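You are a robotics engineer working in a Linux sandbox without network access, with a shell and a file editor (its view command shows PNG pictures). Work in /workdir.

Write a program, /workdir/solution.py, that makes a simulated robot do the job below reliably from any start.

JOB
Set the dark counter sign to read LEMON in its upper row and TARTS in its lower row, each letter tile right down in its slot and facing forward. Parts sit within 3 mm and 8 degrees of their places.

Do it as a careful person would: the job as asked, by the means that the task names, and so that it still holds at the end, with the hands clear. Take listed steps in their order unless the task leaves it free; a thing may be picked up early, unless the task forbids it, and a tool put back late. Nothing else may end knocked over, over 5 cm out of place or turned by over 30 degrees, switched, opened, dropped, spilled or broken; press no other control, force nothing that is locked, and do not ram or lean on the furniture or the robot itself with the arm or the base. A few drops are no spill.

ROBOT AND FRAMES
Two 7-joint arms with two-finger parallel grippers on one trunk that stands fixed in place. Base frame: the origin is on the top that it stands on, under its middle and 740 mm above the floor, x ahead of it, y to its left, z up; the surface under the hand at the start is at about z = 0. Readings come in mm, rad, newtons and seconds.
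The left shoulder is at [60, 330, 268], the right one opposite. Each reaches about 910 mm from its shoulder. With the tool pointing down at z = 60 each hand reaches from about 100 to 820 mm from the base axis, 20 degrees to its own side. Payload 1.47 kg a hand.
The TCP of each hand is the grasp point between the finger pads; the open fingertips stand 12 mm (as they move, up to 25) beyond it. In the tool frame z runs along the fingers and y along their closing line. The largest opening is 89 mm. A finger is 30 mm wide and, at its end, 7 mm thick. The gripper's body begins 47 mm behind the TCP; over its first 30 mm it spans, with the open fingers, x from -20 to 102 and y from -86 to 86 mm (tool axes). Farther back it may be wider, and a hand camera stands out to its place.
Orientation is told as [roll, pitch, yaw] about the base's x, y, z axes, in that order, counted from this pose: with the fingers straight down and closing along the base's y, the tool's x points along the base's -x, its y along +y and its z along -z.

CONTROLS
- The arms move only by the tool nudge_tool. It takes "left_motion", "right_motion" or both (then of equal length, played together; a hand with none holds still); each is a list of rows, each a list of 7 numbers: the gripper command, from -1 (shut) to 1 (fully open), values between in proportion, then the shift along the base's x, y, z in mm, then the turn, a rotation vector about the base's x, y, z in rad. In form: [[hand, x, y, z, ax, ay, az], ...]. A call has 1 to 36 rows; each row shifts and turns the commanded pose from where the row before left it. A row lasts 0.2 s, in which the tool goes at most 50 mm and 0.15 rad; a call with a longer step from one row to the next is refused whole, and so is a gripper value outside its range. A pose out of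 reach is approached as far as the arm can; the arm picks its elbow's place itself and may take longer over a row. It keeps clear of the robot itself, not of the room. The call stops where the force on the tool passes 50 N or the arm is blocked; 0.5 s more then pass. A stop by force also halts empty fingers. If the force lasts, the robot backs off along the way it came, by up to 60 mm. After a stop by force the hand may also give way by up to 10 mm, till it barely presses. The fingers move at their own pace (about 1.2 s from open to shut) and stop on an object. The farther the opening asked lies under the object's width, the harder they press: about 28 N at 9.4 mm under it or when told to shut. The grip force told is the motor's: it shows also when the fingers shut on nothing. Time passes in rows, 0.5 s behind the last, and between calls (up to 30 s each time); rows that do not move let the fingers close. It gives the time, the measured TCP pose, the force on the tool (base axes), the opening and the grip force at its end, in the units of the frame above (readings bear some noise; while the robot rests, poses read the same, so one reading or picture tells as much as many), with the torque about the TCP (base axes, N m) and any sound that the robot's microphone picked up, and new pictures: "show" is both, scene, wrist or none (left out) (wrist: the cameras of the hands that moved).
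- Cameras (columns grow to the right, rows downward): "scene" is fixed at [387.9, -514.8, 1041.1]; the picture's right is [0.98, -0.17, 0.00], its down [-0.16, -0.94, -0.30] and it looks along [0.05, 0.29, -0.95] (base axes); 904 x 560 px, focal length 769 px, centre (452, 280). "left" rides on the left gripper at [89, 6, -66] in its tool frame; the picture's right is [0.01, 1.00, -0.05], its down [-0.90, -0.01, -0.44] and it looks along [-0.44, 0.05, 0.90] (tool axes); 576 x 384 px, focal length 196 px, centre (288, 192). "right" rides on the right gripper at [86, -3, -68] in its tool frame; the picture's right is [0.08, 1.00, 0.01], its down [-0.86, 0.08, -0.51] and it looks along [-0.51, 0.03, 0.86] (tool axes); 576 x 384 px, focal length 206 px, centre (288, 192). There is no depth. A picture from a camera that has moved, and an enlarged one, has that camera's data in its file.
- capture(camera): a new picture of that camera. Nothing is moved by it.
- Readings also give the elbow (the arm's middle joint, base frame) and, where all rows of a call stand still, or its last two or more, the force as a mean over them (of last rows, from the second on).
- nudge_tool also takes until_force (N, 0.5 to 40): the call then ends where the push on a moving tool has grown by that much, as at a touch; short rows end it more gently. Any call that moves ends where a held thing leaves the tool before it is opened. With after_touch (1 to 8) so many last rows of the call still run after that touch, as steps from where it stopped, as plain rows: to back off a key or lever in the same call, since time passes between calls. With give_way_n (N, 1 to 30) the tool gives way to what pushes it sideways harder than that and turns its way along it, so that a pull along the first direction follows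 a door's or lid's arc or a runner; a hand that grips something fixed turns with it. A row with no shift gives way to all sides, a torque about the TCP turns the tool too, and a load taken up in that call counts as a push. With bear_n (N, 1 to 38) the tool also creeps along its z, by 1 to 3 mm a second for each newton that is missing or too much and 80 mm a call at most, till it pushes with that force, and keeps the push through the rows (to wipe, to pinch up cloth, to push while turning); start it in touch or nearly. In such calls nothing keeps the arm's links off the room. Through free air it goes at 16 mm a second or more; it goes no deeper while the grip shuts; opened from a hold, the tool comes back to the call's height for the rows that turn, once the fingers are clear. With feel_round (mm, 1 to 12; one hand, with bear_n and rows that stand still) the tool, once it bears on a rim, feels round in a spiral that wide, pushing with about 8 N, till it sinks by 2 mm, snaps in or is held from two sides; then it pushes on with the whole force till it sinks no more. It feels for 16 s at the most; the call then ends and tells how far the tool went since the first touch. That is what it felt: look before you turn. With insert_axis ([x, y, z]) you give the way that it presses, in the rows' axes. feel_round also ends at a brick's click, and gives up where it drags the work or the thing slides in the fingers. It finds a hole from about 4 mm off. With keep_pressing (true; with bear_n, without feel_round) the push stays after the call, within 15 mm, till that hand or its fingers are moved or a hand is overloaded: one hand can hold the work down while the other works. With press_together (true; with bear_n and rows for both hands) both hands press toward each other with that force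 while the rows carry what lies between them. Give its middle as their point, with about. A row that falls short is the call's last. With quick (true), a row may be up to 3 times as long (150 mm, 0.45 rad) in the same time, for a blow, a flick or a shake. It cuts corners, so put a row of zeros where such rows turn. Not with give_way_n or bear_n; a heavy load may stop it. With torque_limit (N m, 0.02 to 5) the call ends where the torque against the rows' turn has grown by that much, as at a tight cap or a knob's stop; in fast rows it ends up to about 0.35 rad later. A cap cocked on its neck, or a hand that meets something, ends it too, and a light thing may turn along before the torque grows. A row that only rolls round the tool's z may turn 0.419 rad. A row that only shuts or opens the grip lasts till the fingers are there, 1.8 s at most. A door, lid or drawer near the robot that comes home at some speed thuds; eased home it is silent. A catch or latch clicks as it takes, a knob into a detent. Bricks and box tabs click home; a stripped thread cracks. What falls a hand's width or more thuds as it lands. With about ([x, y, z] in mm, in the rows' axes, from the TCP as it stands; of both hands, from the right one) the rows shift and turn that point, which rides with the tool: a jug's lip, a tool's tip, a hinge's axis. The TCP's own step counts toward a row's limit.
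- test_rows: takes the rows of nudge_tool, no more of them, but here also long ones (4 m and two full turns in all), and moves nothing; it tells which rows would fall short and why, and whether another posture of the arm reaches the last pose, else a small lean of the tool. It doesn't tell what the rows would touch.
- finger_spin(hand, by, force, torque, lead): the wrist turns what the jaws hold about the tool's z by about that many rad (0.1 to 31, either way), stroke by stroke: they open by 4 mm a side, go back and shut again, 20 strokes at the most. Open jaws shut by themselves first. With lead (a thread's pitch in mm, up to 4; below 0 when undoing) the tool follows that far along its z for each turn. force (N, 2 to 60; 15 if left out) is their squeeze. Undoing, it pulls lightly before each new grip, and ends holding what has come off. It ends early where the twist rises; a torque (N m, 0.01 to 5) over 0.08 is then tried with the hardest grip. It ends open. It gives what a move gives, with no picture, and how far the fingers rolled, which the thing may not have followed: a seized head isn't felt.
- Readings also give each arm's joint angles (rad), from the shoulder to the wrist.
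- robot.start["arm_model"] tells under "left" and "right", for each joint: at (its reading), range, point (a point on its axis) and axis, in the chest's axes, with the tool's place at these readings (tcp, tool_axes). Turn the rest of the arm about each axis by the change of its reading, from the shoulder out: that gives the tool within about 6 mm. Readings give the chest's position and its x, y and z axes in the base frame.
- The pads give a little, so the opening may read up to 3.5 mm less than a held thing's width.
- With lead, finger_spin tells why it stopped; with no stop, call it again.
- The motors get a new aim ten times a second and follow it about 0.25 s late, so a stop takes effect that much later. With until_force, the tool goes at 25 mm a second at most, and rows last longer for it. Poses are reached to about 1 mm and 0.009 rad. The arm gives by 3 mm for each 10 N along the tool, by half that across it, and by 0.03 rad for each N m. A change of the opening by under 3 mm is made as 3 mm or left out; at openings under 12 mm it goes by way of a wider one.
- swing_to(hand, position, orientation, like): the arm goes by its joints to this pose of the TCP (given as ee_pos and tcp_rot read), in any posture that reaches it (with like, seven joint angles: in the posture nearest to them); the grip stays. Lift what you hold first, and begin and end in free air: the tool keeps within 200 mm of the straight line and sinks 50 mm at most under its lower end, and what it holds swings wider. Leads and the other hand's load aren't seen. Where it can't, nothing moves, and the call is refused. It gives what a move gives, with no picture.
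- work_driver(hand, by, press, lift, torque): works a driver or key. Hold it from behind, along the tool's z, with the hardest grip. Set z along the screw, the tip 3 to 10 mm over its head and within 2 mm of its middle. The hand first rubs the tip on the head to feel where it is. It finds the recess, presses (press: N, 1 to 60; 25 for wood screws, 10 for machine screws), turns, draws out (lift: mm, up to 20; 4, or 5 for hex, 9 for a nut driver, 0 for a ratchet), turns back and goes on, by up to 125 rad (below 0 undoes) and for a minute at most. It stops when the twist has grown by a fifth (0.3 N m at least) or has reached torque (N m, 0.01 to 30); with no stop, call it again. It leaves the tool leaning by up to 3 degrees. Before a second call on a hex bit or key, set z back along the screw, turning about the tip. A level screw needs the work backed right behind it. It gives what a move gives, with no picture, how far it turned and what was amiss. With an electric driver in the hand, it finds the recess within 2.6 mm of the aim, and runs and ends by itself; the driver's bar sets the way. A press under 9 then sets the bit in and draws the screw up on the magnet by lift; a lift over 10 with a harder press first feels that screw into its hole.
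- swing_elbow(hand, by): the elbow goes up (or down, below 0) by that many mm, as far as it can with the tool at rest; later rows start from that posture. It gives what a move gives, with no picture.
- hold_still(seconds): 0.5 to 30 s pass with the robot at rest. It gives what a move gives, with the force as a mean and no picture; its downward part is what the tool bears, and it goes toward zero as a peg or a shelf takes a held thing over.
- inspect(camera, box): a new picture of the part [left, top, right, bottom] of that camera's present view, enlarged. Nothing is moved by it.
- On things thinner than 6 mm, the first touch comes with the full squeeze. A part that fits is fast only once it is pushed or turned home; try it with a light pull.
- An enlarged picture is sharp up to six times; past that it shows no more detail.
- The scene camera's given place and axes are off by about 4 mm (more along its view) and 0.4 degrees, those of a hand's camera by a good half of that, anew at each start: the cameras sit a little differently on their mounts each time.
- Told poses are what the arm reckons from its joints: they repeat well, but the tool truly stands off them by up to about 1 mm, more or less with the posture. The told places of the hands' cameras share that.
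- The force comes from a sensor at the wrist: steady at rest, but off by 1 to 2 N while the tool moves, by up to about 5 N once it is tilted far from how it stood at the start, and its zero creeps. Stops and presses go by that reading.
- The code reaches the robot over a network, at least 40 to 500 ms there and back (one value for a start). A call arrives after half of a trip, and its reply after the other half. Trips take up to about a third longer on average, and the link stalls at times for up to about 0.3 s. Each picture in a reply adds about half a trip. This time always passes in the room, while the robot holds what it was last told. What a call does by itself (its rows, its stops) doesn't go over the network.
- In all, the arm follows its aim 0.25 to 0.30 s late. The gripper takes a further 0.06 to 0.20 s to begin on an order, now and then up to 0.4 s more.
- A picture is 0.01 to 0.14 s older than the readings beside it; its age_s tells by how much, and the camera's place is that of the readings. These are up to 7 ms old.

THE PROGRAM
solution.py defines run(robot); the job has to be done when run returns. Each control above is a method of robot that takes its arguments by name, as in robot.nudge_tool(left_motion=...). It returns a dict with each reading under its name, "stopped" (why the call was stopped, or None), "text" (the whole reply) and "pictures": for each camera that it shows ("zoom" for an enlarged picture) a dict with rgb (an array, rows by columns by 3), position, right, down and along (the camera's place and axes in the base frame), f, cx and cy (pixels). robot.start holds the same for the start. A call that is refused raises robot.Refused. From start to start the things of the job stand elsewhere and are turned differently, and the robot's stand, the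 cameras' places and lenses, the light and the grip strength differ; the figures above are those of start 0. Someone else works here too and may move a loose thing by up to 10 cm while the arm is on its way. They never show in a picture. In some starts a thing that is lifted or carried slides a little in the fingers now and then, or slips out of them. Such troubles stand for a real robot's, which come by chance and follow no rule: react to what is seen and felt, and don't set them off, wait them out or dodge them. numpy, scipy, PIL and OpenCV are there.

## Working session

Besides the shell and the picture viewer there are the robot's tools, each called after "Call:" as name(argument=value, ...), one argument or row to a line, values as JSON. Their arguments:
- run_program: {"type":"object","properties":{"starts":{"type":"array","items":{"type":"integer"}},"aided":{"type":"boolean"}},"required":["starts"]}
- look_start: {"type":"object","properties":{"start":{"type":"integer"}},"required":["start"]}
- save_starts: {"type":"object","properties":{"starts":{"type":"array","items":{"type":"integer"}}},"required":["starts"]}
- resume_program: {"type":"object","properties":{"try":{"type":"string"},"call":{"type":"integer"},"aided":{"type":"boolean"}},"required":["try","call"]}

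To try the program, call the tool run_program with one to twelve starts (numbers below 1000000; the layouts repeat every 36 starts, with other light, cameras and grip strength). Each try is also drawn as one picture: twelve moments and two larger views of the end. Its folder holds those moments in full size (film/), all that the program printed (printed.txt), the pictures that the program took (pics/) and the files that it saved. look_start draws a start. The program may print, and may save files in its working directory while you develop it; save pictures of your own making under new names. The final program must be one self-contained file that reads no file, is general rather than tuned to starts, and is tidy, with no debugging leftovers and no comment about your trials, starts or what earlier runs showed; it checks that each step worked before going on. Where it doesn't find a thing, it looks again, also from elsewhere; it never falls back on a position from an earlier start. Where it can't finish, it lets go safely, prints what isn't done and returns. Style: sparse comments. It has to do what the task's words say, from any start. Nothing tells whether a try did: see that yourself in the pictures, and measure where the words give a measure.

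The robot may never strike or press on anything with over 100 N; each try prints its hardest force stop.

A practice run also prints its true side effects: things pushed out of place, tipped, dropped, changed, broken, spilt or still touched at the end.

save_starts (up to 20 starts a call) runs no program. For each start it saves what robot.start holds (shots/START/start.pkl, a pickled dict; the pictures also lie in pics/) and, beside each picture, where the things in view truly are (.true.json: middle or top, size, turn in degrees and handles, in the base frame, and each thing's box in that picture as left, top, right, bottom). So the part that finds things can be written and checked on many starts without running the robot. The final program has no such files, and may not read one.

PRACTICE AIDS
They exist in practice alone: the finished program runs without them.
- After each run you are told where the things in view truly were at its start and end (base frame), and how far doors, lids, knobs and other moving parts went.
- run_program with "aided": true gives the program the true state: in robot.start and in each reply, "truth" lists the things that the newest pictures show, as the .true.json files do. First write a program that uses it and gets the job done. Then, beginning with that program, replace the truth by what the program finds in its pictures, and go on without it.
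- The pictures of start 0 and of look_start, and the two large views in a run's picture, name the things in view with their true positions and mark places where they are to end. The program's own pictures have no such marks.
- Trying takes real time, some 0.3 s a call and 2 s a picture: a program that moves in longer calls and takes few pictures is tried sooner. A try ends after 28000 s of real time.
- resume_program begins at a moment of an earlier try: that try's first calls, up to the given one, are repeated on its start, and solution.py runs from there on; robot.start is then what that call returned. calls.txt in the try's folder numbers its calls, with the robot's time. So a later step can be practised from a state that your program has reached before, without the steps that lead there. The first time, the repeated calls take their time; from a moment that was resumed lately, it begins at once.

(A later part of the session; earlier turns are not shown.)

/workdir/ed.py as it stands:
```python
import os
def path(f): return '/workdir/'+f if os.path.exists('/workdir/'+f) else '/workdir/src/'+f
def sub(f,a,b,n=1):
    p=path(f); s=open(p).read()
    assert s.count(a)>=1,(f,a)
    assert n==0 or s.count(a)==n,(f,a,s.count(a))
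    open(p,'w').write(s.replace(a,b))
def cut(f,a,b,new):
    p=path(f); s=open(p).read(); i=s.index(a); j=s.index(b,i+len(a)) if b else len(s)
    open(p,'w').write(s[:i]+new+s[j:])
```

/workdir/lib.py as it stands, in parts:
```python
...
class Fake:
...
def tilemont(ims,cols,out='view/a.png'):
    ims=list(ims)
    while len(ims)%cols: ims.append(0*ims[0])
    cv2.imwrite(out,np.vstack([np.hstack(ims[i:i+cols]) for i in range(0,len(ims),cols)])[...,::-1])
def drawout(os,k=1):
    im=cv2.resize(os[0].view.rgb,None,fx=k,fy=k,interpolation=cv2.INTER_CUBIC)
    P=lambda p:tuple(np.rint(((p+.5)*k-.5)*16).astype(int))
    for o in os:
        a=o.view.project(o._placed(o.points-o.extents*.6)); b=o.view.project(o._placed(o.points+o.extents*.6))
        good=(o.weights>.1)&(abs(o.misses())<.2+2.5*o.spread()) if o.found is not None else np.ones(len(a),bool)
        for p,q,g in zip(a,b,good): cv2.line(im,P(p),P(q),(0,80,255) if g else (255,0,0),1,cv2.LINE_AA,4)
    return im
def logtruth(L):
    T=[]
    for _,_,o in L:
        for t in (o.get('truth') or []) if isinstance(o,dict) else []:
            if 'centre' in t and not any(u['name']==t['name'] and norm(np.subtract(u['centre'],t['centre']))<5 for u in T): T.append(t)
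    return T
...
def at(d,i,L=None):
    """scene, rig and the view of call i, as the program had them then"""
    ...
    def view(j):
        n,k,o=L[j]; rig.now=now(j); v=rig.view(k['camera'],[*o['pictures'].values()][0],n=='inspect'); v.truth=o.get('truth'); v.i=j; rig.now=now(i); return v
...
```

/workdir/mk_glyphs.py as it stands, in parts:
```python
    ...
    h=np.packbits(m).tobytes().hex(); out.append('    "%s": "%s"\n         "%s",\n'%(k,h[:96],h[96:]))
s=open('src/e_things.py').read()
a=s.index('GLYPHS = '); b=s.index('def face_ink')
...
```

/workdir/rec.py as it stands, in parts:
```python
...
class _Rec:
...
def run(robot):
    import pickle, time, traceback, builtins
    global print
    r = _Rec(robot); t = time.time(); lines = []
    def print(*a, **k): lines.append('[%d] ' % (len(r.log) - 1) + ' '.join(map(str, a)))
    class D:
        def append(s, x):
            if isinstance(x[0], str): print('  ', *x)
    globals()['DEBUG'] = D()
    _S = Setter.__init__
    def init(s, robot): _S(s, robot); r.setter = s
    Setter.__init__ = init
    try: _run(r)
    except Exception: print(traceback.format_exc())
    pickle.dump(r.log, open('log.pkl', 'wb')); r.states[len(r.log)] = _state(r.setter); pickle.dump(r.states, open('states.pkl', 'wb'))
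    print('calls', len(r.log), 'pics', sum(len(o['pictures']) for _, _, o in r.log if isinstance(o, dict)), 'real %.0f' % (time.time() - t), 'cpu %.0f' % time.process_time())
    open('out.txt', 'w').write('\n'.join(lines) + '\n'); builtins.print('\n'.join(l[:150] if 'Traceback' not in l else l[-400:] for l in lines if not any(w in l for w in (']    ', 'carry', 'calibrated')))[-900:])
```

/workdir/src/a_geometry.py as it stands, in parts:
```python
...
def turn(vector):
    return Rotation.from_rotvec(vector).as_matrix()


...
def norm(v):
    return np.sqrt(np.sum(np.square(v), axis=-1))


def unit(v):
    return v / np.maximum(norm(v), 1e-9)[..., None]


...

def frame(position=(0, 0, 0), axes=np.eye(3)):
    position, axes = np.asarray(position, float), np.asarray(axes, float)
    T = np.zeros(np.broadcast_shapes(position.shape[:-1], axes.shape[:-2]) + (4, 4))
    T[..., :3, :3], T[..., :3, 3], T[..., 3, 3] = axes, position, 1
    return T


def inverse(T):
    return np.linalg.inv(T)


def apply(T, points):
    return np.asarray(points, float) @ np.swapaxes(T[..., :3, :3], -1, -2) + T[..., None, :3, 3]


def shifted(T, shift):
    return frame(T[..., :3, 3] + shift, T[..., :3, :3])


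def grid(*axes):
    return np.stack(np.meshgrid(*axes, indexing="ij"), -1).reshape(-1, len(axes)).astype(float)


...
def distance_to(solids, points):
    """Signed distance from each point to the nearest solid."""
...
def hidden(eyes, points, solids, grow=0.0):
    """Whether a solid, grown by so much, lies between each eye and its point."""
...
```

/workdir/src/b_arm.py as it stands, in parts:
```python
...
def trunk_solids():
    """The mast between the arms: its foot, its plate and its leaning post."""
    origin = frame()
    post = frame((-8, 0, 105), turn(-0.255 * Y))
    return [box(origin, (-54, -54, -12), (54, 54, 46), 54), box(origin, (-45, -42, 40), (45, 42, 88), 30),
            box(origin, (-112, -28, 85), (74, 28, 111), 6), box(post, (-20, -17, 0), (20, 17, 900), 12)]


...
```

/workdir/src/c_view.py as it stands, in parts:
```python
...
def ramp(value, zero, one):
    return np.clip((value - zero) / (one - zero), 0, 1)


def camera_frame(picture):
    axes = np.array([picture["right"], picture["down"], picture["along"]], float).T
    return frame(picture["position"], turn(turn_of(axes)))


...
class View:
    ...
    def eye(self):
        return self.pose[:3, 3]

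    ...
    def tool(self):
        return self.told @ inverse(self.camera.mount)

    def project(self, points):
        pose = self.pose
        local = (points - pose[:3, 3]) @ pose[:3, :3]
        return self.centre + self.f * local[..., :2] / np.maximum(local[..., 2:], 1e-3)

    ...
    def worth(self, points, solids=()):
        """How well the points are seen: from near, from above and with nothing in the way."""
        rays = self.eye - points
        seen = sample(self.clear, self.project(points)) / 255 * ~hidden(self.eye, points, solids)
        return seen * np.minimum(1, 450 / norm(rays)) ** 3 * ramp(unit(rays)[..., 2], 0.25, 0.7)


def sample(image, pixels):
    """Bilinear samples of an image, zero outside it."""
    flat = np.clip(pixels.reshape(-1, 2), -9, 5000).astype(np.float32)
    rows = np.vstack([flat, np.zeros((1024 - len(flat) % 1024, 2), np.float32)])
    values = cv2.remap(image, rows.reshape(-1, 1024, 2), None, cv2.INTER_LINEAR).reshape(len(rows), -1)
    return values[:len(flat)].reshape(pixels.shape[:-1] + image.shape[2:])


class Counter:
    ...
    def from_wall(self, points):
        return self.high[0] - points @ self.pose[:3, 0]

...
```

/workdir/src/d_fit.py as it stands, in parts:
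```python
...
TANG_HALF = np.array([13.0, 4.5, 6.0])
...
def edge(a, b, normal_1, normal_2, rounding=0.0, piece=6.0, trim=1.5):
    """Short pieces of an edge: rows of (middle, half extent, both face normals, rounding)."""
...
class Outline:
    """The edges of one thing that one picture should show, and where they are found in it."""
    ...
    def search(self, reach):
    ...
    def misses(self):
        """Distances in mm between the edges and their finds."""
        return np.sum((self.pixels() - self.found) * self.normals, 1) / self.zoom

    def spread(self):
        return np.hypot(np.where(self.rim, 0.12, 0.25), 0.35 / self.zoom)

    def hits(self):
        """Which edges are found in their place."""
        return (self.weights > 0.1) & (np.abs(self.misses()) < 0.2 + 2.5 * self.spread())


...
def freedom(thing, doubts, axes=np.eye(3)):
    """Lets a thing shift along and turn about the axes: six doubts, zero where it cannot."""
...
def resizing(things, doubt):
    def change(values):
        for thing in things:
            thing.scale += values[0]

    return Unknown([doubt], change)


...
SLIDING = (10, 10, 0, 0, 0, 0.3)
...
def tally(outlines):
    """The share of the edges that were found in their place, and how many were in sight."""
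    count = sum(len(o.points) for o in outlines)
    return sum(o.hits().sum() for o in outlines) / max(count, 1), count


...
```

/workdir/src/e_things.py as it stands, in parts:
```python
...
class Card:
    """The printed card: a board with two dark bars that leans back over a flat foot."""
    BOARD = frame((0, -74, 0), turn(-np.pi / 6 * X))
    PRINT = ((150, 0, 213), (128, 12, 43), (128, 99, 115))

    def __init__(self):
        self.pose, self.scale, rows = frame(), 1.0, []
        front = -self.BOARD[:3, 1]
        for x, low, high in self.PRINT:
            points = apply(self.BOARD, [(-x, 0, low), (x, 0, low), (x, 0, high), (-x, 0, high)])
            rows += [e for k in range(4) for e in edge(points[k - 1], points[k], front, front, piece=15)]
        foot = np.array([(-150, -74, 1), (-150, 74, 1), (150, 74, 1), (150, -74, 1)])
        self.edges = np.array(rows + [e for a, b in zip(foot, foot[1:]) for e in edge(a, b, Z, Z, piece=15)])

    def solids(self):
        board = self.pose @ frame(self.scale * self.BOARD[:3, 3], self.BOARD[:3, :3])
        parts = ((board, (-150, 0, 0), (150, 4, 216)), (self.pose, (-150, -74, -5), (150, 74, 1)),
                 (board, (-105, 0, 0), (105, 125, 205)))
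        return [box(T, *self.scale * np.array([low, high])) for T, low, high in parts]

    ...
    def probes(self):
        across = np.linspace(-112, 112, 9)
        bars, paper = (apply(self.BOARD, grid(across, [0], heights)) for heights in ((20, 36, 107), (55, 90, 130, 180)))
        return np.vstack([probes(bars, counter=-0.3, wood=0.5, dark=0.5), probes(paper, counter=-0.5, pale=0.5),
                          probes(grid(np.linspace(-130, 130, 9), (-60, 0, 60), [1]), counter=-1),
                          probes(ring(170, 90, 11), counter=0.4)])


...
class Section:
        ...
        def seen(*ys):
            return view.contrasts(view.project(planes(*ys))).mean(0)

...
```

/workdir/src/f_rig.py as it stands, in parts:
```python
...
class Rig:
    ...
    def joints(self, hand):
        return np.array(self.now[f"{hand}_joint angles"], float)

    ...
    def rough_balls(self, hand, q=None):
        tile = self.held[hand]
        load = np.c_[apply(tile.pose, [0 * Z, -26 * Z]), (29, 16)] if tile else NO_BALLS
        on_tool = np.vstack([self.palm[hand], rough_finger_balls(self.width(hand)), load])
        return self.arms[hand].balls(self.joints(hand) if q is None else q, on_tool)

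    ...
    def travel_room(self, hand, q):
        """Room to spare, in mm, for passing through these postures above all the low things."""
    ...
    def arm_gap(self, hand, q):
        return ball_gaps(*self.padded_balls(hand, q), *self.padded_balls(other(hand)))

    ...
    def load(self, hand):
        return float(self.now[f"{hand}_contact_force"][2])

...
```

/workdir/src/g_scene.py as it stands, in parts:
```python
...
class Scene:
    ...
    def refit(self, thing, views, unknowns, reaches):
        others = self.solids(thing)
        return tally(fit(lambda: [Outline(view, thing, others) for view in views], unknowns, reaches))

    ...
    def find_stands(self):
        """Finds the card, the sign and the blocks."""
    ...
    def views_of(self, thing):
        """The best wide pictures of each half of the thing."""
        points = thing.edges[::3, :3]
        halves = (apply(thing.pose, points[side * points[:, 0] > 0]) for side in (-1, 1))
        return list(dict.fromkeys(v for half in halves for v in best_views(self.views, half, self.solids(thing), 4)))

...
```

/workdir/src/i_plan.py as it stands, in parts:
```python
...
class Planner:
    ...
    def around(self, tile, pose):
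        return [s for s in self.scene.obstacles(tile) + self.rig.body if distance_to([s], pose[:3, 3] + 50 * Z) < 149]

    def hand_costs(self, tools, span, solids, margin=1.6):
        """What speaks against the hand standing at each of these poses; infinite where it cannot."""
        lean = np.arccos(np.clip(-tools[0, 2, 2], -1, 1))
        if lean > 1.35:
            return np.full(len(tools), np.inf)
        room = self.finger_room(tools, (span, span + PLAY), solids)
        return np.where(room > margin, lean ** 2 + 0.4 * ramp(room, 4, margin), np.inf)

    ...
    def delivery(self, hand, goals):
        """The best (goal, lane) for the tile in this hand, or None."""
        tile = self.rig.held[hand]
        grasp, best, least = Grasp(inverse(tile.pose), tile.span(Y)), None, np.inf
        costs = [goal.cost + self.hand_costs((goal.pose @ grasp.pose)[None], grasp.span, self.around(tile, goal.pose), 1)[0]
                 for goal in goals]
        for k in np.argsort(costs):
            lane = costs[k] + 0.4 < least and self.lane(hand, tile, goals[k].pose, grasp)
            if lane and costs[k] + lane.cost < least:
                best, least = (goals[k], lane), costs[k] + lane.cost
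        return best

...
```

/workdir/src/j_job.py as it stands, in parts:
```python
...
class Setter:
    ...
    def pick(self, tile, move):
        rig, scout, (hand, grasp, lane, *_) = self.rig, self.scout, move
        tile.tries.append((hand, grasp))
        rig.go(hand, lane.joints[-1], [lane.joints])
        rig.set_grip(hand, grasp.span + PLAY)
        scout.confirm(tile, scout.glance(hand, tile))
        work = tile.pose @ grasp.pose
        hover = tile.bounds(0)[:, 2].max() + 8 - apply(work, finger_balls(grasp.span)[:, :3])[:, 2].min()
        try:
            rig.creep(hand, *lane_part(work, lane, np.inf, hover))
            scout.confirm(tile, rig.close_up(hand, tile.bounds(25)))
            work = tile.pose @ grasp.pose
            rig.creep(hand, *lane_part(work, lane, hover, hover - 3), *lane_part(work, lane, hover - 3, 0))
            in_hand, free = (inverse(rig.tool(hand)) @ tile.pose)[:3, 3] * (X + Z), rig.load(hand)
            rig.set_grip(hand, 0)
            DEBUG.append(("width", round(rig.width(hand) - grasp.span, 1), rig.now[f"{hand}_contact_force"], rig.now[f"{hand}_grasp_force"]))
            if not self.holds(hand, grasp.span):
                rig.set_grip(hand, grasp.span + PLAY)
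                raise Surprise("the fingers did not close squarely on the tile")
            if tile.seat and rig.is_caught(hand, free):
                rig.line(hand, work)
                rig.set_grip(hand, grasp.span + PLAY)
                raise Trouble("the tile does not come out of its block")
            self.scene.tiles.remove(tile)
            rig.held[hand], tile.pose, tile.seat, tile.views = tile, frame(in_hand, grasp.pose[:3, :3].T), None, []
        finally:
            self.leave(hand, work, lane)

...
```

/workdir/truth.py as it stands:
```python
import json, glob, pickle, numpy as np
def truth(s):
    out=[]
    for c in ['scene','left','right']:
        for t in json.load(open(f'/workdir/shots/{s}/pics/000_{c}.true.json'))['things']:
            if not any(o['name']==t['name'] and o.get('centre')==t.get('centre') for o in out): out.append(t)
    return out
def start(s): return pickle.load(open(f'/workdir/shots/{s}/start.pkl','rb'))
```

View /workdir/view/a.png

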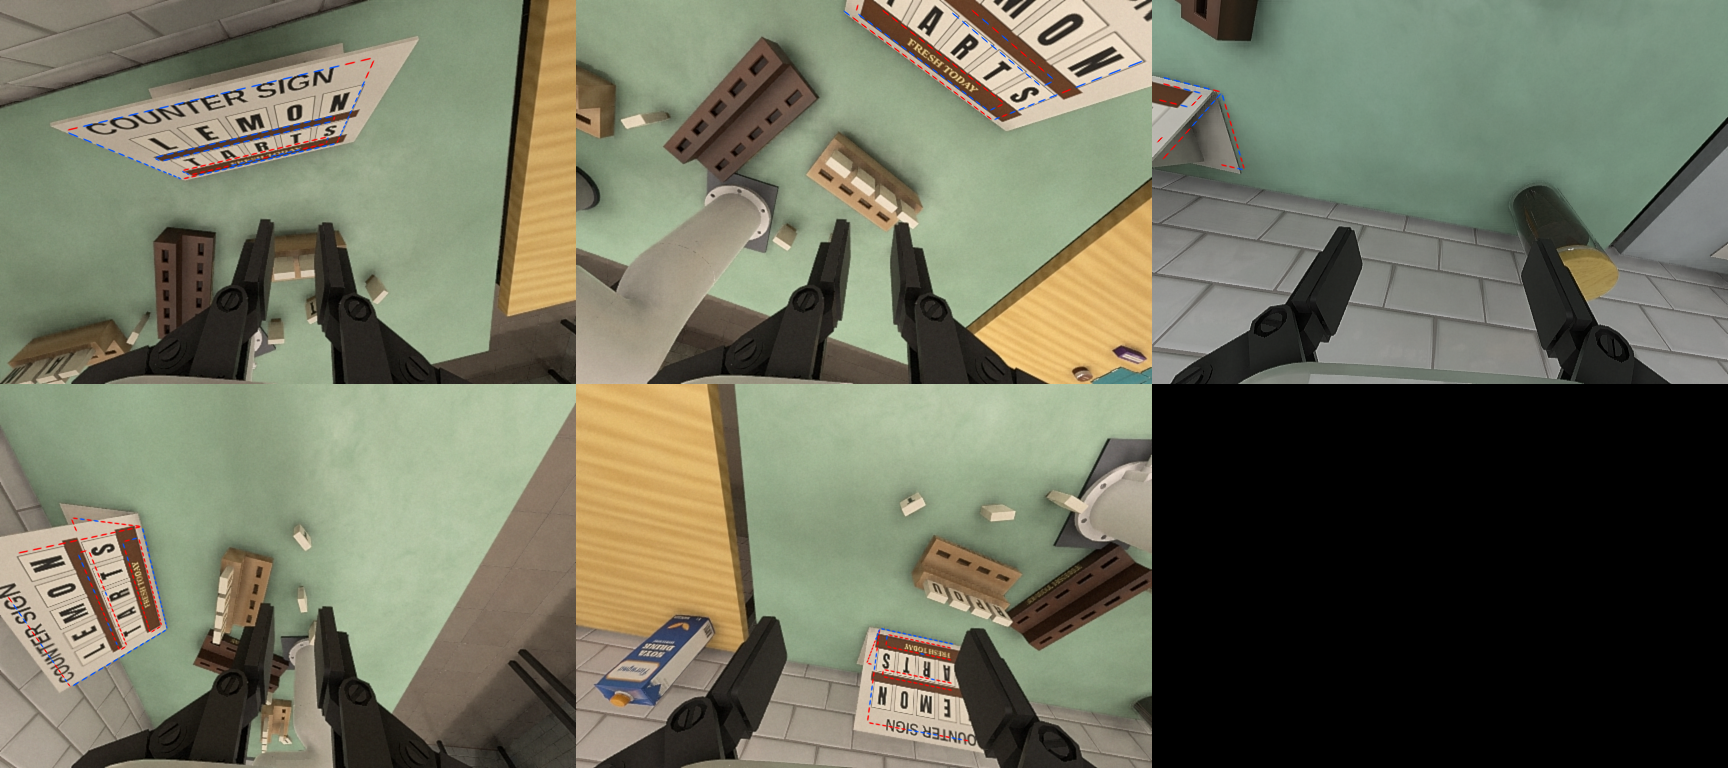

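```bash
cd /workdir && export OMP_NUM_THREADS=1 OPENBLAS_NUM_THREADS=1 && cat > t_a.py <<'E'
exec(open('lib.py').read())
import time
orig=Scene._settle
class Done(Exception): pass
def settle(self,thing,rough):
    err=lambda P,s=1:'%s %.1f L%.0f'%(((P[:3,3]-t['centre'])@P[:3,:2]).round(),(yaw(P)-t['yaw']+180)%360-180,s*300-t['size'][0])
    t0=time.time(); r=orig(self,thing,rough); print(d,i,'rough',err(rough),'fit',err(thing.pose,thing.scale),np.round(thing.matches,2),'%.1fs'%(time.time()-t0))
    c=Card(); c.pose=frame((*t['centre'][:2],self.level),turn(np.radians(t['yaw'])*Z)); c.scale=t['size'][0]/300
    print('     truth',self.refit(c,self.views_of(c),[freedom(c,SLIDING),resizing([c],.05)],(5,3,2)),err(c.pose,c.scale))
    raise Done
Scene._settle=settle
for d,i in (('023_start17',72),('023_start17',188),('022_start5',208),('022_start5',287),('023_start4',72),('020_start0',232),('022_start15',88)):
    st,sc,rig=survey_at('runs/'+d,i); t=[t for t in logtruth(st.L) if 'card' in t['name']][0]
    try: sc.find_stands()
    except Done: pass
E
python3 t_a.py
```

```text
023_start17 72 rough [-11.  -2.] 0.8 L-2 fit [-18.  -4.] 0.3 L-21 [0.49 0.4  0.37 0.49 0.45 0.46 0.44 0.46 0.45] 2.3s
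     truth (np.float64(0.3932806324110672), 506) [ 1. -0.] 0.3 L3
023_start17 188 rough [-3. -2.] 0.8 L-2 fit [-1.  2.] 0.2 L2 [0.36 0.61 0.74 0.73 0.74 0.74 0.33 0.65 0.74] 2.1s
     truth (np.float64(0.7265822784810126), 395) [-1.  2.] 0.1 L2
022_start5 208 rough [4. 1.] -1.8 L6 fit [-6.  2.] 0.2 L-11 [0.62 0.52 0.55 0.52 0.51 0.47 0.59 0.52 0.53] 2.4s
     truth (np.float64(0.4850498338870432), 602) [-1.  1.] 0.2 L0
022_start5 287 rough [4. 1.] 2.2 L6 fit [8. 2.] 0.9 L19 [0.54 0.56 0.57 0.57 0.56 0.52 0.56 0.56 0.6 ] 2.2s
     truth (np.float64(0.5313653136531366), 542) [-0. -1.] -0.0 L2
023_start4 72 rough [9. 1.] -1.0 L23 fit [ 4. -0.] -0.3 L7 [0.68 0.58 0.58 0.68 0.68 0.56 0.58 0.58 0.56] 1.9s
     truth (np.float64(0.6476190476190476), 525) [ 3. -0.] -0.4 L6
020_start0 232 rough [ 3. -3.] 1.5 L-2 fit [3. 2.] 0.9 L12 [0.5  0.49 0.58 0.56 0.57 0.62 0.48 0.49 0.49] 1.6s
     truth (np.float64(0.6235294117647059), 340) [1. 2.] 0.2 L-0
022_start15 88 rough [-8.  3.] 1.2 L5 fit [0. 1.] 0.3 L6 [0.47 0.56 0.52 0.57 0.75 0.74 0.51 0.75 0.75] 1.8s
     truth (np.float64(0.737410071942446), 556) [0. 1.] 0.3 L6
```

```bash
cd /workdir && export OMP_NUM_THREADS=1 OPENBLAS_NUM_THREADS=1 && cat > t_b.py <<'E'
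exec(open('lib.py').read())
ims=[]
for d,i,ks in (('023_start17',72,(0,1)),('022_start5',208,(0,1))):
    st,sc,rig=survey_at('runs/'+d,i); t=[t for t in logtruth(st.L) if 'card' in t['name']][0]; print(t['size'])
    c=Card(); c.pose=frame((*t['centre'][:2],sc.level),turn(np.radians(t['yaw'])*Z)); c.scale=t['size'][0]/300
    vs=sc.views_of(c)
    sc.refit(c,vs,[freedom(c,SLIDING)],(3,2))
    for k in ks:
        o=Outline(vs[k],c); o.search(2); ims.append(drawout([o],1.5))
tilemont(ims,2)
E
python3 t_b.py
```

```text
[302.0, 149.0, 189.0]
[294.0, 145.0, 184.0]
```

View /workdir/view/a.png

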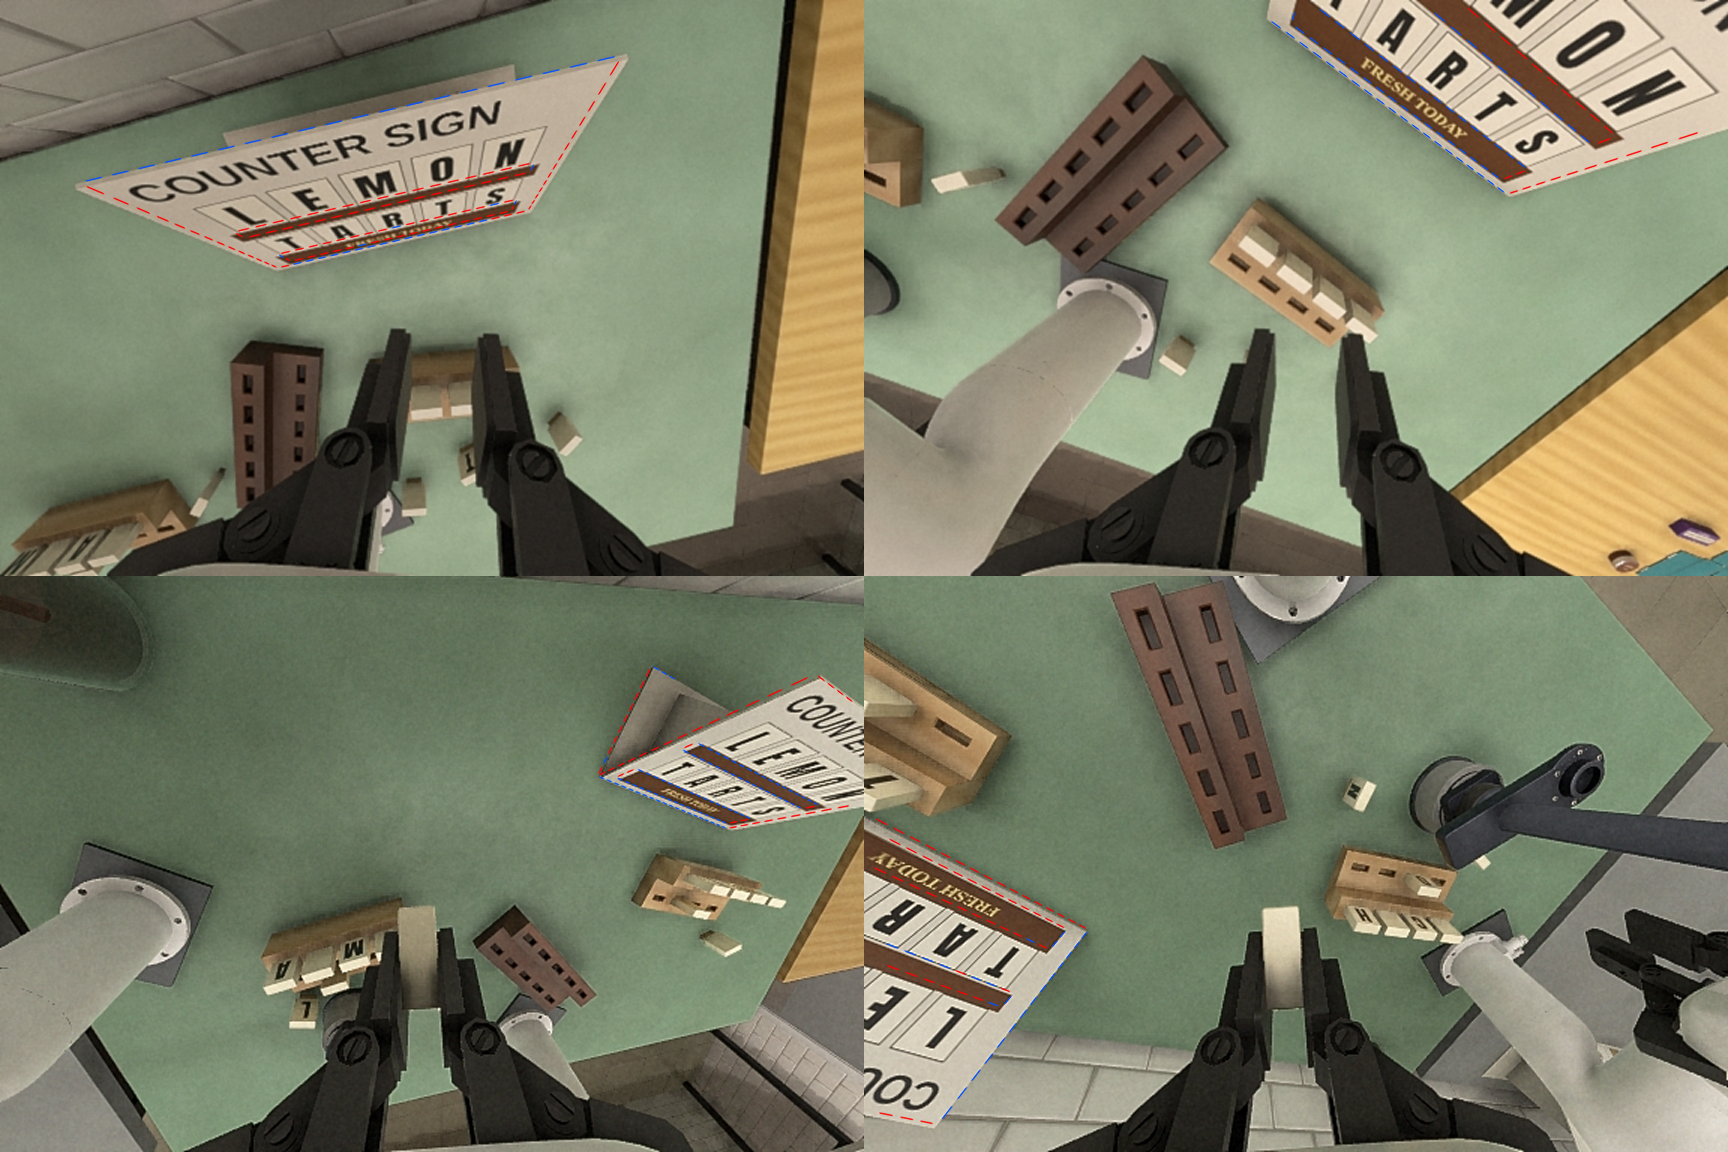

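```bash
cd /workdir && export OMP_NUM_THREADS=1 OPENBLAS_NUM_THREADS=1 && cat > t_b.py <<'E'
exec(open('lib.py').read())
from scipy.optimize import least_squares
p0=np.array([-74,1.5,30, 150,213, 128,12,43,99,115, 150,74,1.0])
def edges(p):
    B=frame((0,p[0],p[1]),turn(-np.radians(p[2])*X)); front=-B[:3,1]; rows=[]
    for x,low,high,n in ((p[3],0,p[4],14),(p[5],p[6],p[7],2),(p[5],p[8],p[9],1)):
        pts=apply(B,[(-x,0,low),(x,0,low),(x,0,high),(-x,0,high)])
        rows+=[e for k in range(4) for e in edge(pts[k-1],pts[k],front,front,piece=(norm(pts[k-1]-pts[k])-3)/(n if k%2==0 else 18))]
    foot=np.array([(-p[10],-74,p[12]),(-p[10],p[11],p[12]),(p[10],p[11],p[12]),(p[10],-74,p[12])])
    return np.array(rows+[e for a,b in zip(foot,foot[1:]) for e in edge(a,b,Z,Z,piece=(norm(a-b)-3)/12)])
C=[]
for d,i in (('023_start17',72),('023_start17',188),('022_start5',208),('022_start5',287),('023_start4',72),('021_start0',99),('022_start15',88),('021_start1',55),('021_start2',101),('021_start29',98),('023_start6',100),('023_start9',66)):
    st,sc,rig=survey_at('runs/'+d,i); t=[t for t in logtruth(st.L) if 'card' in t['name']][0]
    c=Card(); c.pose=frame((*t['centre'][:2],sc.level),turn(np.radians(t['yaw'])*Z)); c.scale=t['size'][0]/300
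    C.append((c,sc.views_of(c)))
p=p0.copy()
for reach in (5,4,3,3,2,2):
    O=[]
    for c,vs in C:
        c.edges=edges(p); sc.refit(c,vs,[freedom(c,(1,1,0,0,0,.01))],(reach,))
        for v in vs:
            o=Outline(v,c)
            if len(o.points)>4: o.search(reach); o.idx=[np.argmin(norm(c.edges[:,:3]-q)) for q in o.points]; O.append(o)
    def f(x):
        E=edges(x)
        for o in O: o.points=E[o.idx,:3]
        return np.r_[np.concatenate([o.misses()*o.weights/o.spread() for o in O]),(x-p0)/3]
    p=least_squares(f,p,loss='cauchy',f_scale=reach/2).x; f(p); print(p,tally(O))
for c,vs in C:
    c.edges=edges(p); out=[]
    for v in vs:
        o=Outline(v,c)
        if len(o.points)>4: o.search(2); out.append(o.hits().mean())
    print(np.round(out,2))
E
python3 t_b.py
```

```text
[-75.55   4.83  30.54 150.91 211.9  127.84  12.96  43.85  98.4  115.4  150.46  73.84   3.29] (np.float64(0.8210867551713492), 6478)
[-75.93   5.97  30.68 150.85 211.29 127.85  12.94  43.86  98.11 115.2  150.78  73.59   4.42] (np.float64(0.8966159577770879), 6442)
[-75.97   6.31  30.64 150.78 211.02 127.85  12.84  43.83  98.01 115.15 150.83  73.44   4.57] (np.float64(0.9119477286869944), 6428)
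[-75.98   6.38  30.6  150.77 210.96 127.85  12.82  43.87  98.01 115.2  150.84  73.35   4.59] (np.float64(0.9090909090909091), 6424)
[-75.9    6.24  30.4  150.73 211.07 127.86  12.82  43.98  98.18 115.42 150.85  73.34   4.58] (np.float64(0.9066978193146418), 6420)
[-75.82   6.05  30.2  150.7  211.21 127.85  12.86  44.12  98.41 115.66 150.84  73.33   4.57] (np.float64(0.9053189829979722), 6411)
[1.   1.   0.9  1.   0.99]
[1.   0.99 1.   1.  ]
[0.98 0.92 0.88 0.59 0.96 0.85]
[1.   0.7  0.72 0.96 1.   0.52]
[0.82 0.81 0.57 0.71 1.  ]
[0.81 1.   0.98 0.66]
[0.68 1.   0.86 0.86]
[0.95 0.83 1.   1.   0.99]
[0.92 1.   0.82 0.7  1.  ]
[0.97 1.   1.   1.   1.  ]
[0.99 1.   1.   0.88 0.95 0.93]
[1.   0.84 0.99 1.   1.  ]
```

```bash
cd /workdir && export OMP_NUM_THREADS=1 OPENBLAS_NUM_THREADS=1 && cat > /tmp/e.py <<'E'
from ed import *
f='e_things.py'
sub(f,'frame((0, -74, 0), turn','frame((0, -75.7, 5.8), turn')
sub(f,'((150, 0, 213), (128, 12, 43), (128, 99, 115))','((150.7, 0, 211.3), (128, 13, 44), (128, 98.5, 116))')
sub(f,'np.array([(-150, -74, 1), (-150, 74, 1), (150, 74, 1), (150, -74, 1)])','grid((-150.7, 150.7), (-73.5, 73.5), [4.5])[[0, 1, 3, 2]]')
sub(f,'(150, 4, 216)), (self.pose, (-150, -74, -5), (150, 74, 1)),','(150, 4, 212)), (self.pose, (-150, -73, -5), (150, 73, 4)),')
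sub(f,'(105, 125, 205)','(105, 128, 203)')
sub(f,'(-60, 0, 60), [1])','(-60, 0, 60), [4])')
f='c_view.py'
sub(f,'''        seen = sample(self.clear, self.project(points)) / 255 * ~hidden(self.eye, points, solids)
        return seen * np.minimum(1, 450 / norm(rays)) ** 3 * ramp(unit(rays)[..., 2], 0.25, 0.7)
''','''        seen = sample(self.clear, self.project(points)) / 255 * ramp(unit(rays)[..., 2], 0.25, 0.7)
        seen[seen > 0] *= ~hidden(self.eye, points[seen > 0], solids)
        return seen * np.minimum(1, 450 / norm(rays)) ** 3
''')
f='i_plan.py'
cut(f,'        costs = [goal.cost + self.hand_costs((goal','            if lane and costs[k]','''        poses = [shifted(goal.pose, (0 if goal.seat else 1.5) * Z) for goal in goals]
        costs = [goal.cost + self.hand_costs((pose @ grasp.pose)[None], grasp.span, self.around(tile, pose), 1)[0]
                 for goal, pose in zip(goals, poses)]
        for k in np.argsort(costs):
            lane = costs[k] + 0.4 < least and self.lane(hand, tile, poses[k], grasp)
''')
f='j_job.py'
sub(f,'''            in_hand, free = (inverse(rig.tool(hand)) @ tile.pose)[:3, 3] * (X + Z), rig.load(hand)
''','''            in_hand, free = (inverse(rig.tool(hand)) @ tile.pose)[:3, 3], rig.load(hand)
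            in_hand[1] = TANG_HALF[2] * tile.scale * grasp.pose[2, 1]
''')
sub('rec.py',"'cpu %.0f' % time.process_time())","'cpu %.0f' % time.process_time(), 'MB', __import__('resource').getrusage(0).ru_maxrss // 1024)")
E
PYTHONPATH=. python3 /tmp/e.py; grep -n "Trying" runs/023_start4/out.txt | grep -v "something new"; python3 t_calls.py runs/023_start4 429-437;  python3 t_calls.py runs/023_start4 820-826; python3 t_calls.py runs/023_start4 1134-1137; cat t_self.py | head -30
```

```text
88:[436] Trying again: a swing was refused: it found no way there; nothing moved
145:[769] Trying again: the other arm cannot make way
146:[824] Trying again: a swing ended early: stopped (right hand): the arm was blocked; the commanded pose is now the measured one
232:[1136] Trying again: the arm took another posture
429 nudge right [-0.   0.1 95.1] [379.4, 53.0, 196.4] [0.3, 0.3, -0.3] 23.2 879.5 
430 swing_to left REFUSED it found no way there; nothing moved
431 swing left [0 0 0] [74.4, 77.3, 532.5] [-0.3, -0.4, 0.3] 22.7 888.6 
432 swing_to left REFUSED it found no way there; nothing moved
433 swing left [0 0 0] [8.3, 83.8, 532.1] [-0.4, -0.7, 0.2] 22.7 890.0 
434 swing_to left REFUSED it found no way there; nothing moved
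435 swing_to left REFUSED it found no way there; nothing moved
436 swing_to left REFUSED it found no way there; nothing moved
437 swing right [0 0 0] [130.7, 160.2, 194.6] [0.6, 0.3, 0.0] 23.2 895.4 
820 swing right [0 0 0] [131.2, -72.6, 522.6] [1.5, 0.8, 1.0] 13.2 1773.0 
821 swing right [0 0 0] [403.1, -330.2, 357.6] [1.9, 0.9, 1.0] 13.2 1775.8 
822 swing left [0 0 0] [118.2, -30.8, 406.0] [-0.5, -0.3, 0.6] 22.7 1779.7 
823 swing left [0 0 0] [-18.4, 141.6, 616.9] [0.1, -0.7, 0.9] 22.7 1781.3 
824 swing left [0 0 0] [-148.0, 281.1, 620.9] [-0.6, -0.3, 0.6] 22.7 1782.7 e arm was blocked; the commanded pose is now t
825 capture left []
826 capture right [('letter a', [403.0, -331.0, 327.0], -51.0, 1)]
1134 inspect left []
1135 swing left [0 0 0] [410.7, -172.3, 540.1] [-0.6, 0.3, 0.2] 23.2 2517.9 
1136 swing left [0 0 0] [20.5, -68.4, 656.2] [0.2, 0.0, 0.5] 23.2 2520.5 
1137 capture left []
from lib import *
import sys,re,collections
best=collections.defaultdict(list)
for d in sys.argv[1:]:
    L=pickle.load(open(d+'/log.pkl','rb')); s=L[0][2]
    for p in s['pictures'].values(): p['rgb']=cv2.imdecode(p['rgb'],1)
    rig=Rig(Fake(s),Scene())
    for i,(n,k,o) in enumerate(L):
        if not isinstance(o,dict) or n not in('nudge_tool','swing_to'): continue
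        h=k.get('hand') or ('left' if 'left_motion' in k else 'right'); rig.now=o
        c,r=rig.rough_balls(h); c=c[0]; N=len(LINK_BALLS); grp={'fore':slice(8,16),'wrist':slice(16,N),'palm':slice(N,N+11),'cam':slice(N+11,N+14),'fing':slice(N+14,None)}
        co,ro=rig.rough_balls(other(h)); G={}
        for g,sl in grp.items():
            G[g,'mast']=(distance_to(trunk_solids(),c[sl])-r[sl]).min(); G[g,'ownbase']=(distance_to(rig.arms[h].base[:1],c[sl])-r[sl]).min(); G[g,'otherbase']=(distance_to(rig.arms[other(h)].base[:1],c[sl])-r[sl]).min()
            G[g,'otherarm']=ball_gaps(c[sl],r[sl],co[0],ro)
            if g!='fore': G[g,'upper']=ball_gaps(c[sl],r[sl],c[:8],r[:8])
        for g,v in G.items(): best[g].append(round(v))
        if m:=re.search(r'out of reach[^(]*(\(.*)',o['text']): g=min(G,key=G.get); print(d[5:],i,m[1][:90],g,round(G[g]))
for g,v in best.items(): print(g,sorted(set(v))[:3],end='; ')
```

```bash
cd /workdir && export OMP_NUM_THREADS=1 OPENBLAS_NUM_THREADS=1 && cat > t_a.py <<'E'
exec(open('lib.py').read())
d='runs/023_start4'
def rep(rig,sc,h,q):
    c,r=rig.rough_balls(h,q); c=c[0]; w=sc.counter.from_wall(c)-r; m=distance_to(trunk_solids(),c)-r
    print('   q',np.round(q,2),'wall %.0f ball %d'%(w.min(),w.argmin()),'mast %.0f ball %d'%(m.min(),m.argmin()),c[m.argmin()].round(),'top %.0f'%(c[:,2]+r).max(),'room %.0f'%rig.travel_room(h,q)[0],'gap %.0f'%rig.arm_gap(h,q)[0])
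for i in (430,431,432,433,436,823,824,1136):
    st,sc,rig,v=at(d,i); n,k,o=st.L[i]; print(i,np.round(k['position']),o if isinstance(o,str) else o['text'][:330] if i==824 else '')
    rep(rig,sc,k['hand'],np.array(k['like']))
    if not isinstance(o,str): rep(rig,sc,k['hand'],rig.joints(k['hand']))
print(sc.counter.pose[:2,0],sc.counter.high)
tilemont([cv2.resize(st.view(825).rgb,None,fx=1.5,fy=1.5)],1)
E
python3 t_a.py; cat runs/023_start4/printed.txt | tail -5; ls runs/023_start4 runs/023_start4/film
```

```text
430 [-53. 107. 532.] it found no way there; nothing moved
   q [ 2.02 -0.26  0.08  1.36 -0.09  2.32  1.69] wall 13 ball 5 mast 23 ball 22 [-115.   52.  802.] top 847 room 3 gap 145
431 [ 75.  78. 532.] 
   q [ 1.52 -0.22  0.14  1.34 -0.19  2.36  1.63] wall 33 ball 8 mast 96 ball 24 [ 43.  24. 688.] top 840 room 10 gap 75
   q [ 1.56 -0.22  0.11  1.33 -0.2   2.36  1.64] wall 33 ball 8 mast 96 ball 24 [ 42.  25. 688.] top 840 room 10 gap 76
432 [-53. 107. 532.] it found no way there; nothing moved
   q [ 2.02 -0.26  0.08  1.36 -0.09  2.32  1.69] wall 13 ball 5 mast 23 ball 22 [-115.   52.  802.] top 847 room 3 gap 145
433 [  9.  84. 532.] 
   q [ 1.77 -0.24  0.11  1.35 -0.14  2.34  1.66] wall 28 ball 8 mast 60 ball 24 [-27.  42. 690.] top 843 room 6 gap 103
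   q [ 1.69 -0.25  0.17  1.35 -0.13  2.34  1.64] wall 26 ball 8 mast 61 ball 24 [-27.  43. 690.] top 844 room 4 gap 104
436 [ -7.  88. 532.] it found no way there; nothing moved
   q [ 1.84 -0.25  0.1   1.35 -0.13  2.34  1.67] wall 27 ball 5 mast 48 ball 24 [-44.  49. 691.] top 844 room 6 gap 111
823 [-19. 141. 616.] 
   q [-0.36  0.64  2.29  1.48  0.62  2.19  0.92] wall 23 ball 8 mast 96 ball 24 [ 91.  56. 710.] top 820 room 1 gap 230
   q [-0.34  0.65  2.29  1.48  0.61  2.19  0.93] wall 24 ball 8 mast 96 ball 24 [ 91.  57. 712.] top 822 room 2 gap 233
824 [-213.  399.  617.] time_s: 1782.7
left_ee_pos: [-148.0, 281.1, 620.9]
left_tcp_rot: [0.831, -0.642, 0.718]
left_contact_force: [-0.6, -0.3, 0.6]
left_torque: [-0.04, -0.08, -0.1]
left_width: 22.7
left_grasp_force: 0.0
left_joint angles: [-0.115, 0.473, 2.529, 1.553, 0.855, 2.25, 0.866]
left_elbow: [157.9, 310.9, 548.0]
right_ee_pos: [402.9, -330.3
   q [-0.18  0.22  2.87  1.43  1.03  2.33  1.03] wall 38 ball 42 mast 93 ball 19 [-189.  153.  708.] top 818 room 16 gap 387
   q [-0.12  0.47  2.53  1.55  0.86  2.25  0.87] wall 56 ball 7 mast 30 ball 22 [-96.  49. 774.] top 819 room 14 gap 283
1136 [ 20. -68. 656.] 
   q [0.14 0.89 1.89 1.35 0.63 1.64 0.83] wall 71 ball 0 mast 96 ball 24 [ 183. -106.  664.] top 718 room 43 gap 56
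   q [0.08 0.57 1.57 1.31 1.   1.87 0.66] wall 70 ball 7 mast 96 ball 24 [ 184. -105.  664.] top 718 room 43 gap 57
[0.09 1.  ] [454.52 328.05]
[1458] Trying again: something new stands in the way
[1529] surveyed 13 3386.1
[1532] newcomer 8752.0
[1579] The sign reads LEMON TARTS.
[1579] calls 1580 pics 514 real 4291 cpu 1414
runs/023_start4:
calls.txt
film
film.png
log.pkl
out.txt
pics
printed.txt
solution.py
states.pkl

runs/023_start4/film:
00_0s.png
01_52s.png
02_164s.png
03_265s.png
04_446s.png
05_887s.png
06_1100s.png
07_1523s.png
08_1890s.png
09_2346s.png
10_3219s.png
11_3473s.png
```

View /workdir/view/a.png

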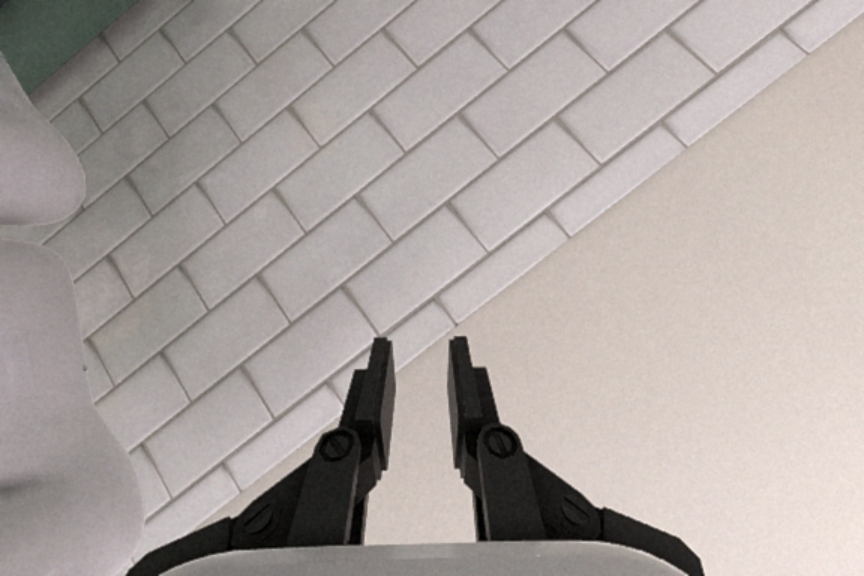

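```bash
cd /workdir && export OMP_NUM_THREADS=1 OPENBLAS_NUM_THREADS=1 && cat > t_a.py <<'E'
exec(open('lib.py').read())
P=np.array([(-120,0,550),(-150,0,700),(-180,0,800),(-60,0,750)],float); found=[]
for f in glob.glob('shots/*/pics/000_*.json')+glob.glob('runs/*/pics/*.json'):
    if 'true' in f: continue
    j=json.load(open(f))
    try: T=camera_frame(j)
    except KeyError: print(j); break
    l=apply(inverse(T),P); px=j['f']*l[:,:2]/np.maximum(l[:,2:],1)+(j['cx'],j['cy']); size=(904,560) if 'scene' in f else (576,384)
    n=np.all((px>0)&(px<size),1).sum()
    if n: found.append((n,f,j))
found.sort(key=lambda x:-x[0]); print([x[:2] for x in found[:12]]); ims=[]
for n,f,j in found[:6]:
    im=cv2.imread(f[:-4]+'png')[...,::-1].copy(); T=camera_frame(j)
    post=trunk_solids()[-1]
    for z in range(-450,451,50):
        l=apply(inverse(T)@post[0],grid((-20,20),(-17,17),[z])); 
        for p in j['f']*l[:,:2]/np.maximum(l[:,2:],1)+(j['cx'],j['cy']): cv2.circle(im,tuple(np.clip(p,-9,2000).astype(int)),1,(255,0,0),-1)
    ims.append(cv2.resize(im,(576,384)))
tilemont(ims,3)
E
python3 t_a.py
```

```text
[(np.int64(4), 'shots/34/pics/000_scene.json'), (np.int64(4), 'runs/023_start4/pics/1204_left.json'), (np.int64(3), 'shots/5/pics/000_scene.json'), (np.int64(3), 'shots/30/pics/000_scene.json'), (np.int64(3), 'shots/22/pics/000_scene.json'), (np.int64(3), 'runs/022_start5/pics/000_scene.json'), (np.int64(3), 'runs/008_start5/pics/000_scene.json'), (np.int64(2), 'shots/24/pics/000_scene.json'), (np.int64(2), 'shots/31/pics/000_scene.json'), (np.int64(2), 'shots/18/pics/000_scene.json'), (np.int64(2), 'shots/1/pics/000_scene.json'), (np.int64(2), 'runs/007_start1/pics/000_scene.json')]
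```

View /workdir/view/a.png

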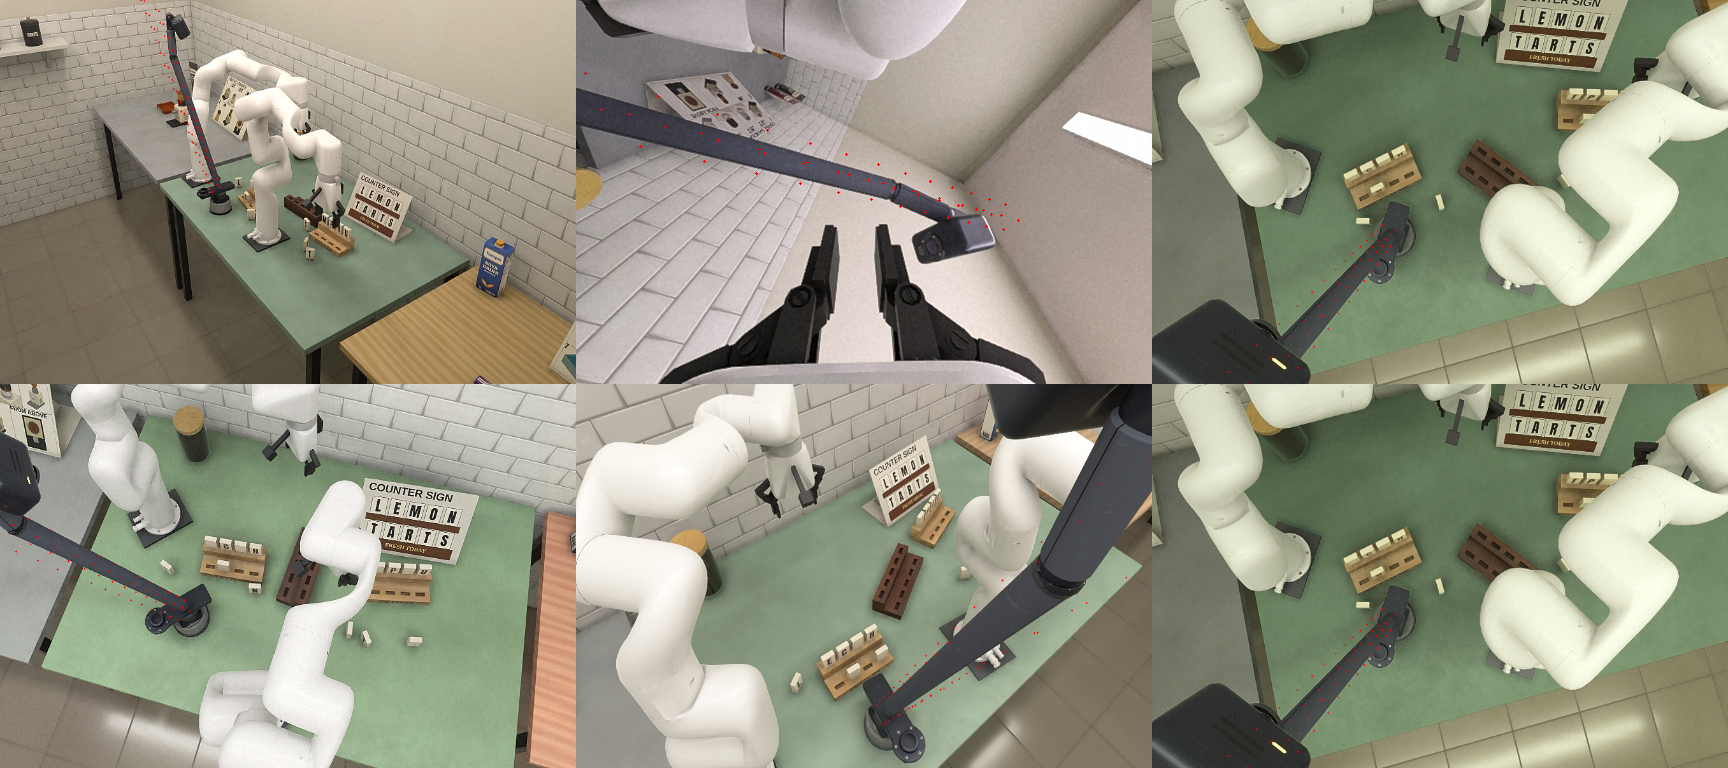

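```bash
cd /workdir && export OMP_NUM_THREADS=1 OPENBLAS_NUM_THREADS=1 && cat > t_b.py <<'E'
exec(open('lib.py').read())
def tri(obs):
    A=0;b=0;R=[]
    for f,u,v in obs:
        j=json.load(open(f if '/' in str(f) else f'shots/{f}/pics/000_scene.json')); T=camera_frame(j); k=(1,1) if '/' in str(f) else (904/576,560/384)
        d=unit(T[:3,:3]@[(u*k[0]-j['cx'])/j['f'],(v*k[1]-j['cy'])/j['f'],1]); M=np.eye(3)-np.outer(d,d); A=A+M; b=b+M@T[:3,3]; R.append((M,T[:3,3]))
    p=np.linalg.solve(A,b); return p.round(),[round(norm(M@(p-e))) for M,e in R]
h='runs/023_start4/pics/1204_left.json'
print('bend',tri([(34,175,58),(h,320,190),(22,482,194),(30,12,136)]))
print('head',tri([(34,181,28),(h,377,240)]))
print('headlow',tri([(34,186,37),(h,345,250)]))
print('foot',tri([(34,217,188),(22,305,325),(30,185,220),(5,238,240)]))
E
python3 t_b.py
```

```text
bend (array([-155.,   -3.,  714.]), [14, 5, 11, 10])
head (array([-104.,   -3.,  811.]), [3, 3])
headlow (array([-80.,  14., 770.]), [5, 5])
foot (array([ -0.,   2., 104.]), [5, 8, 12, 19])
```

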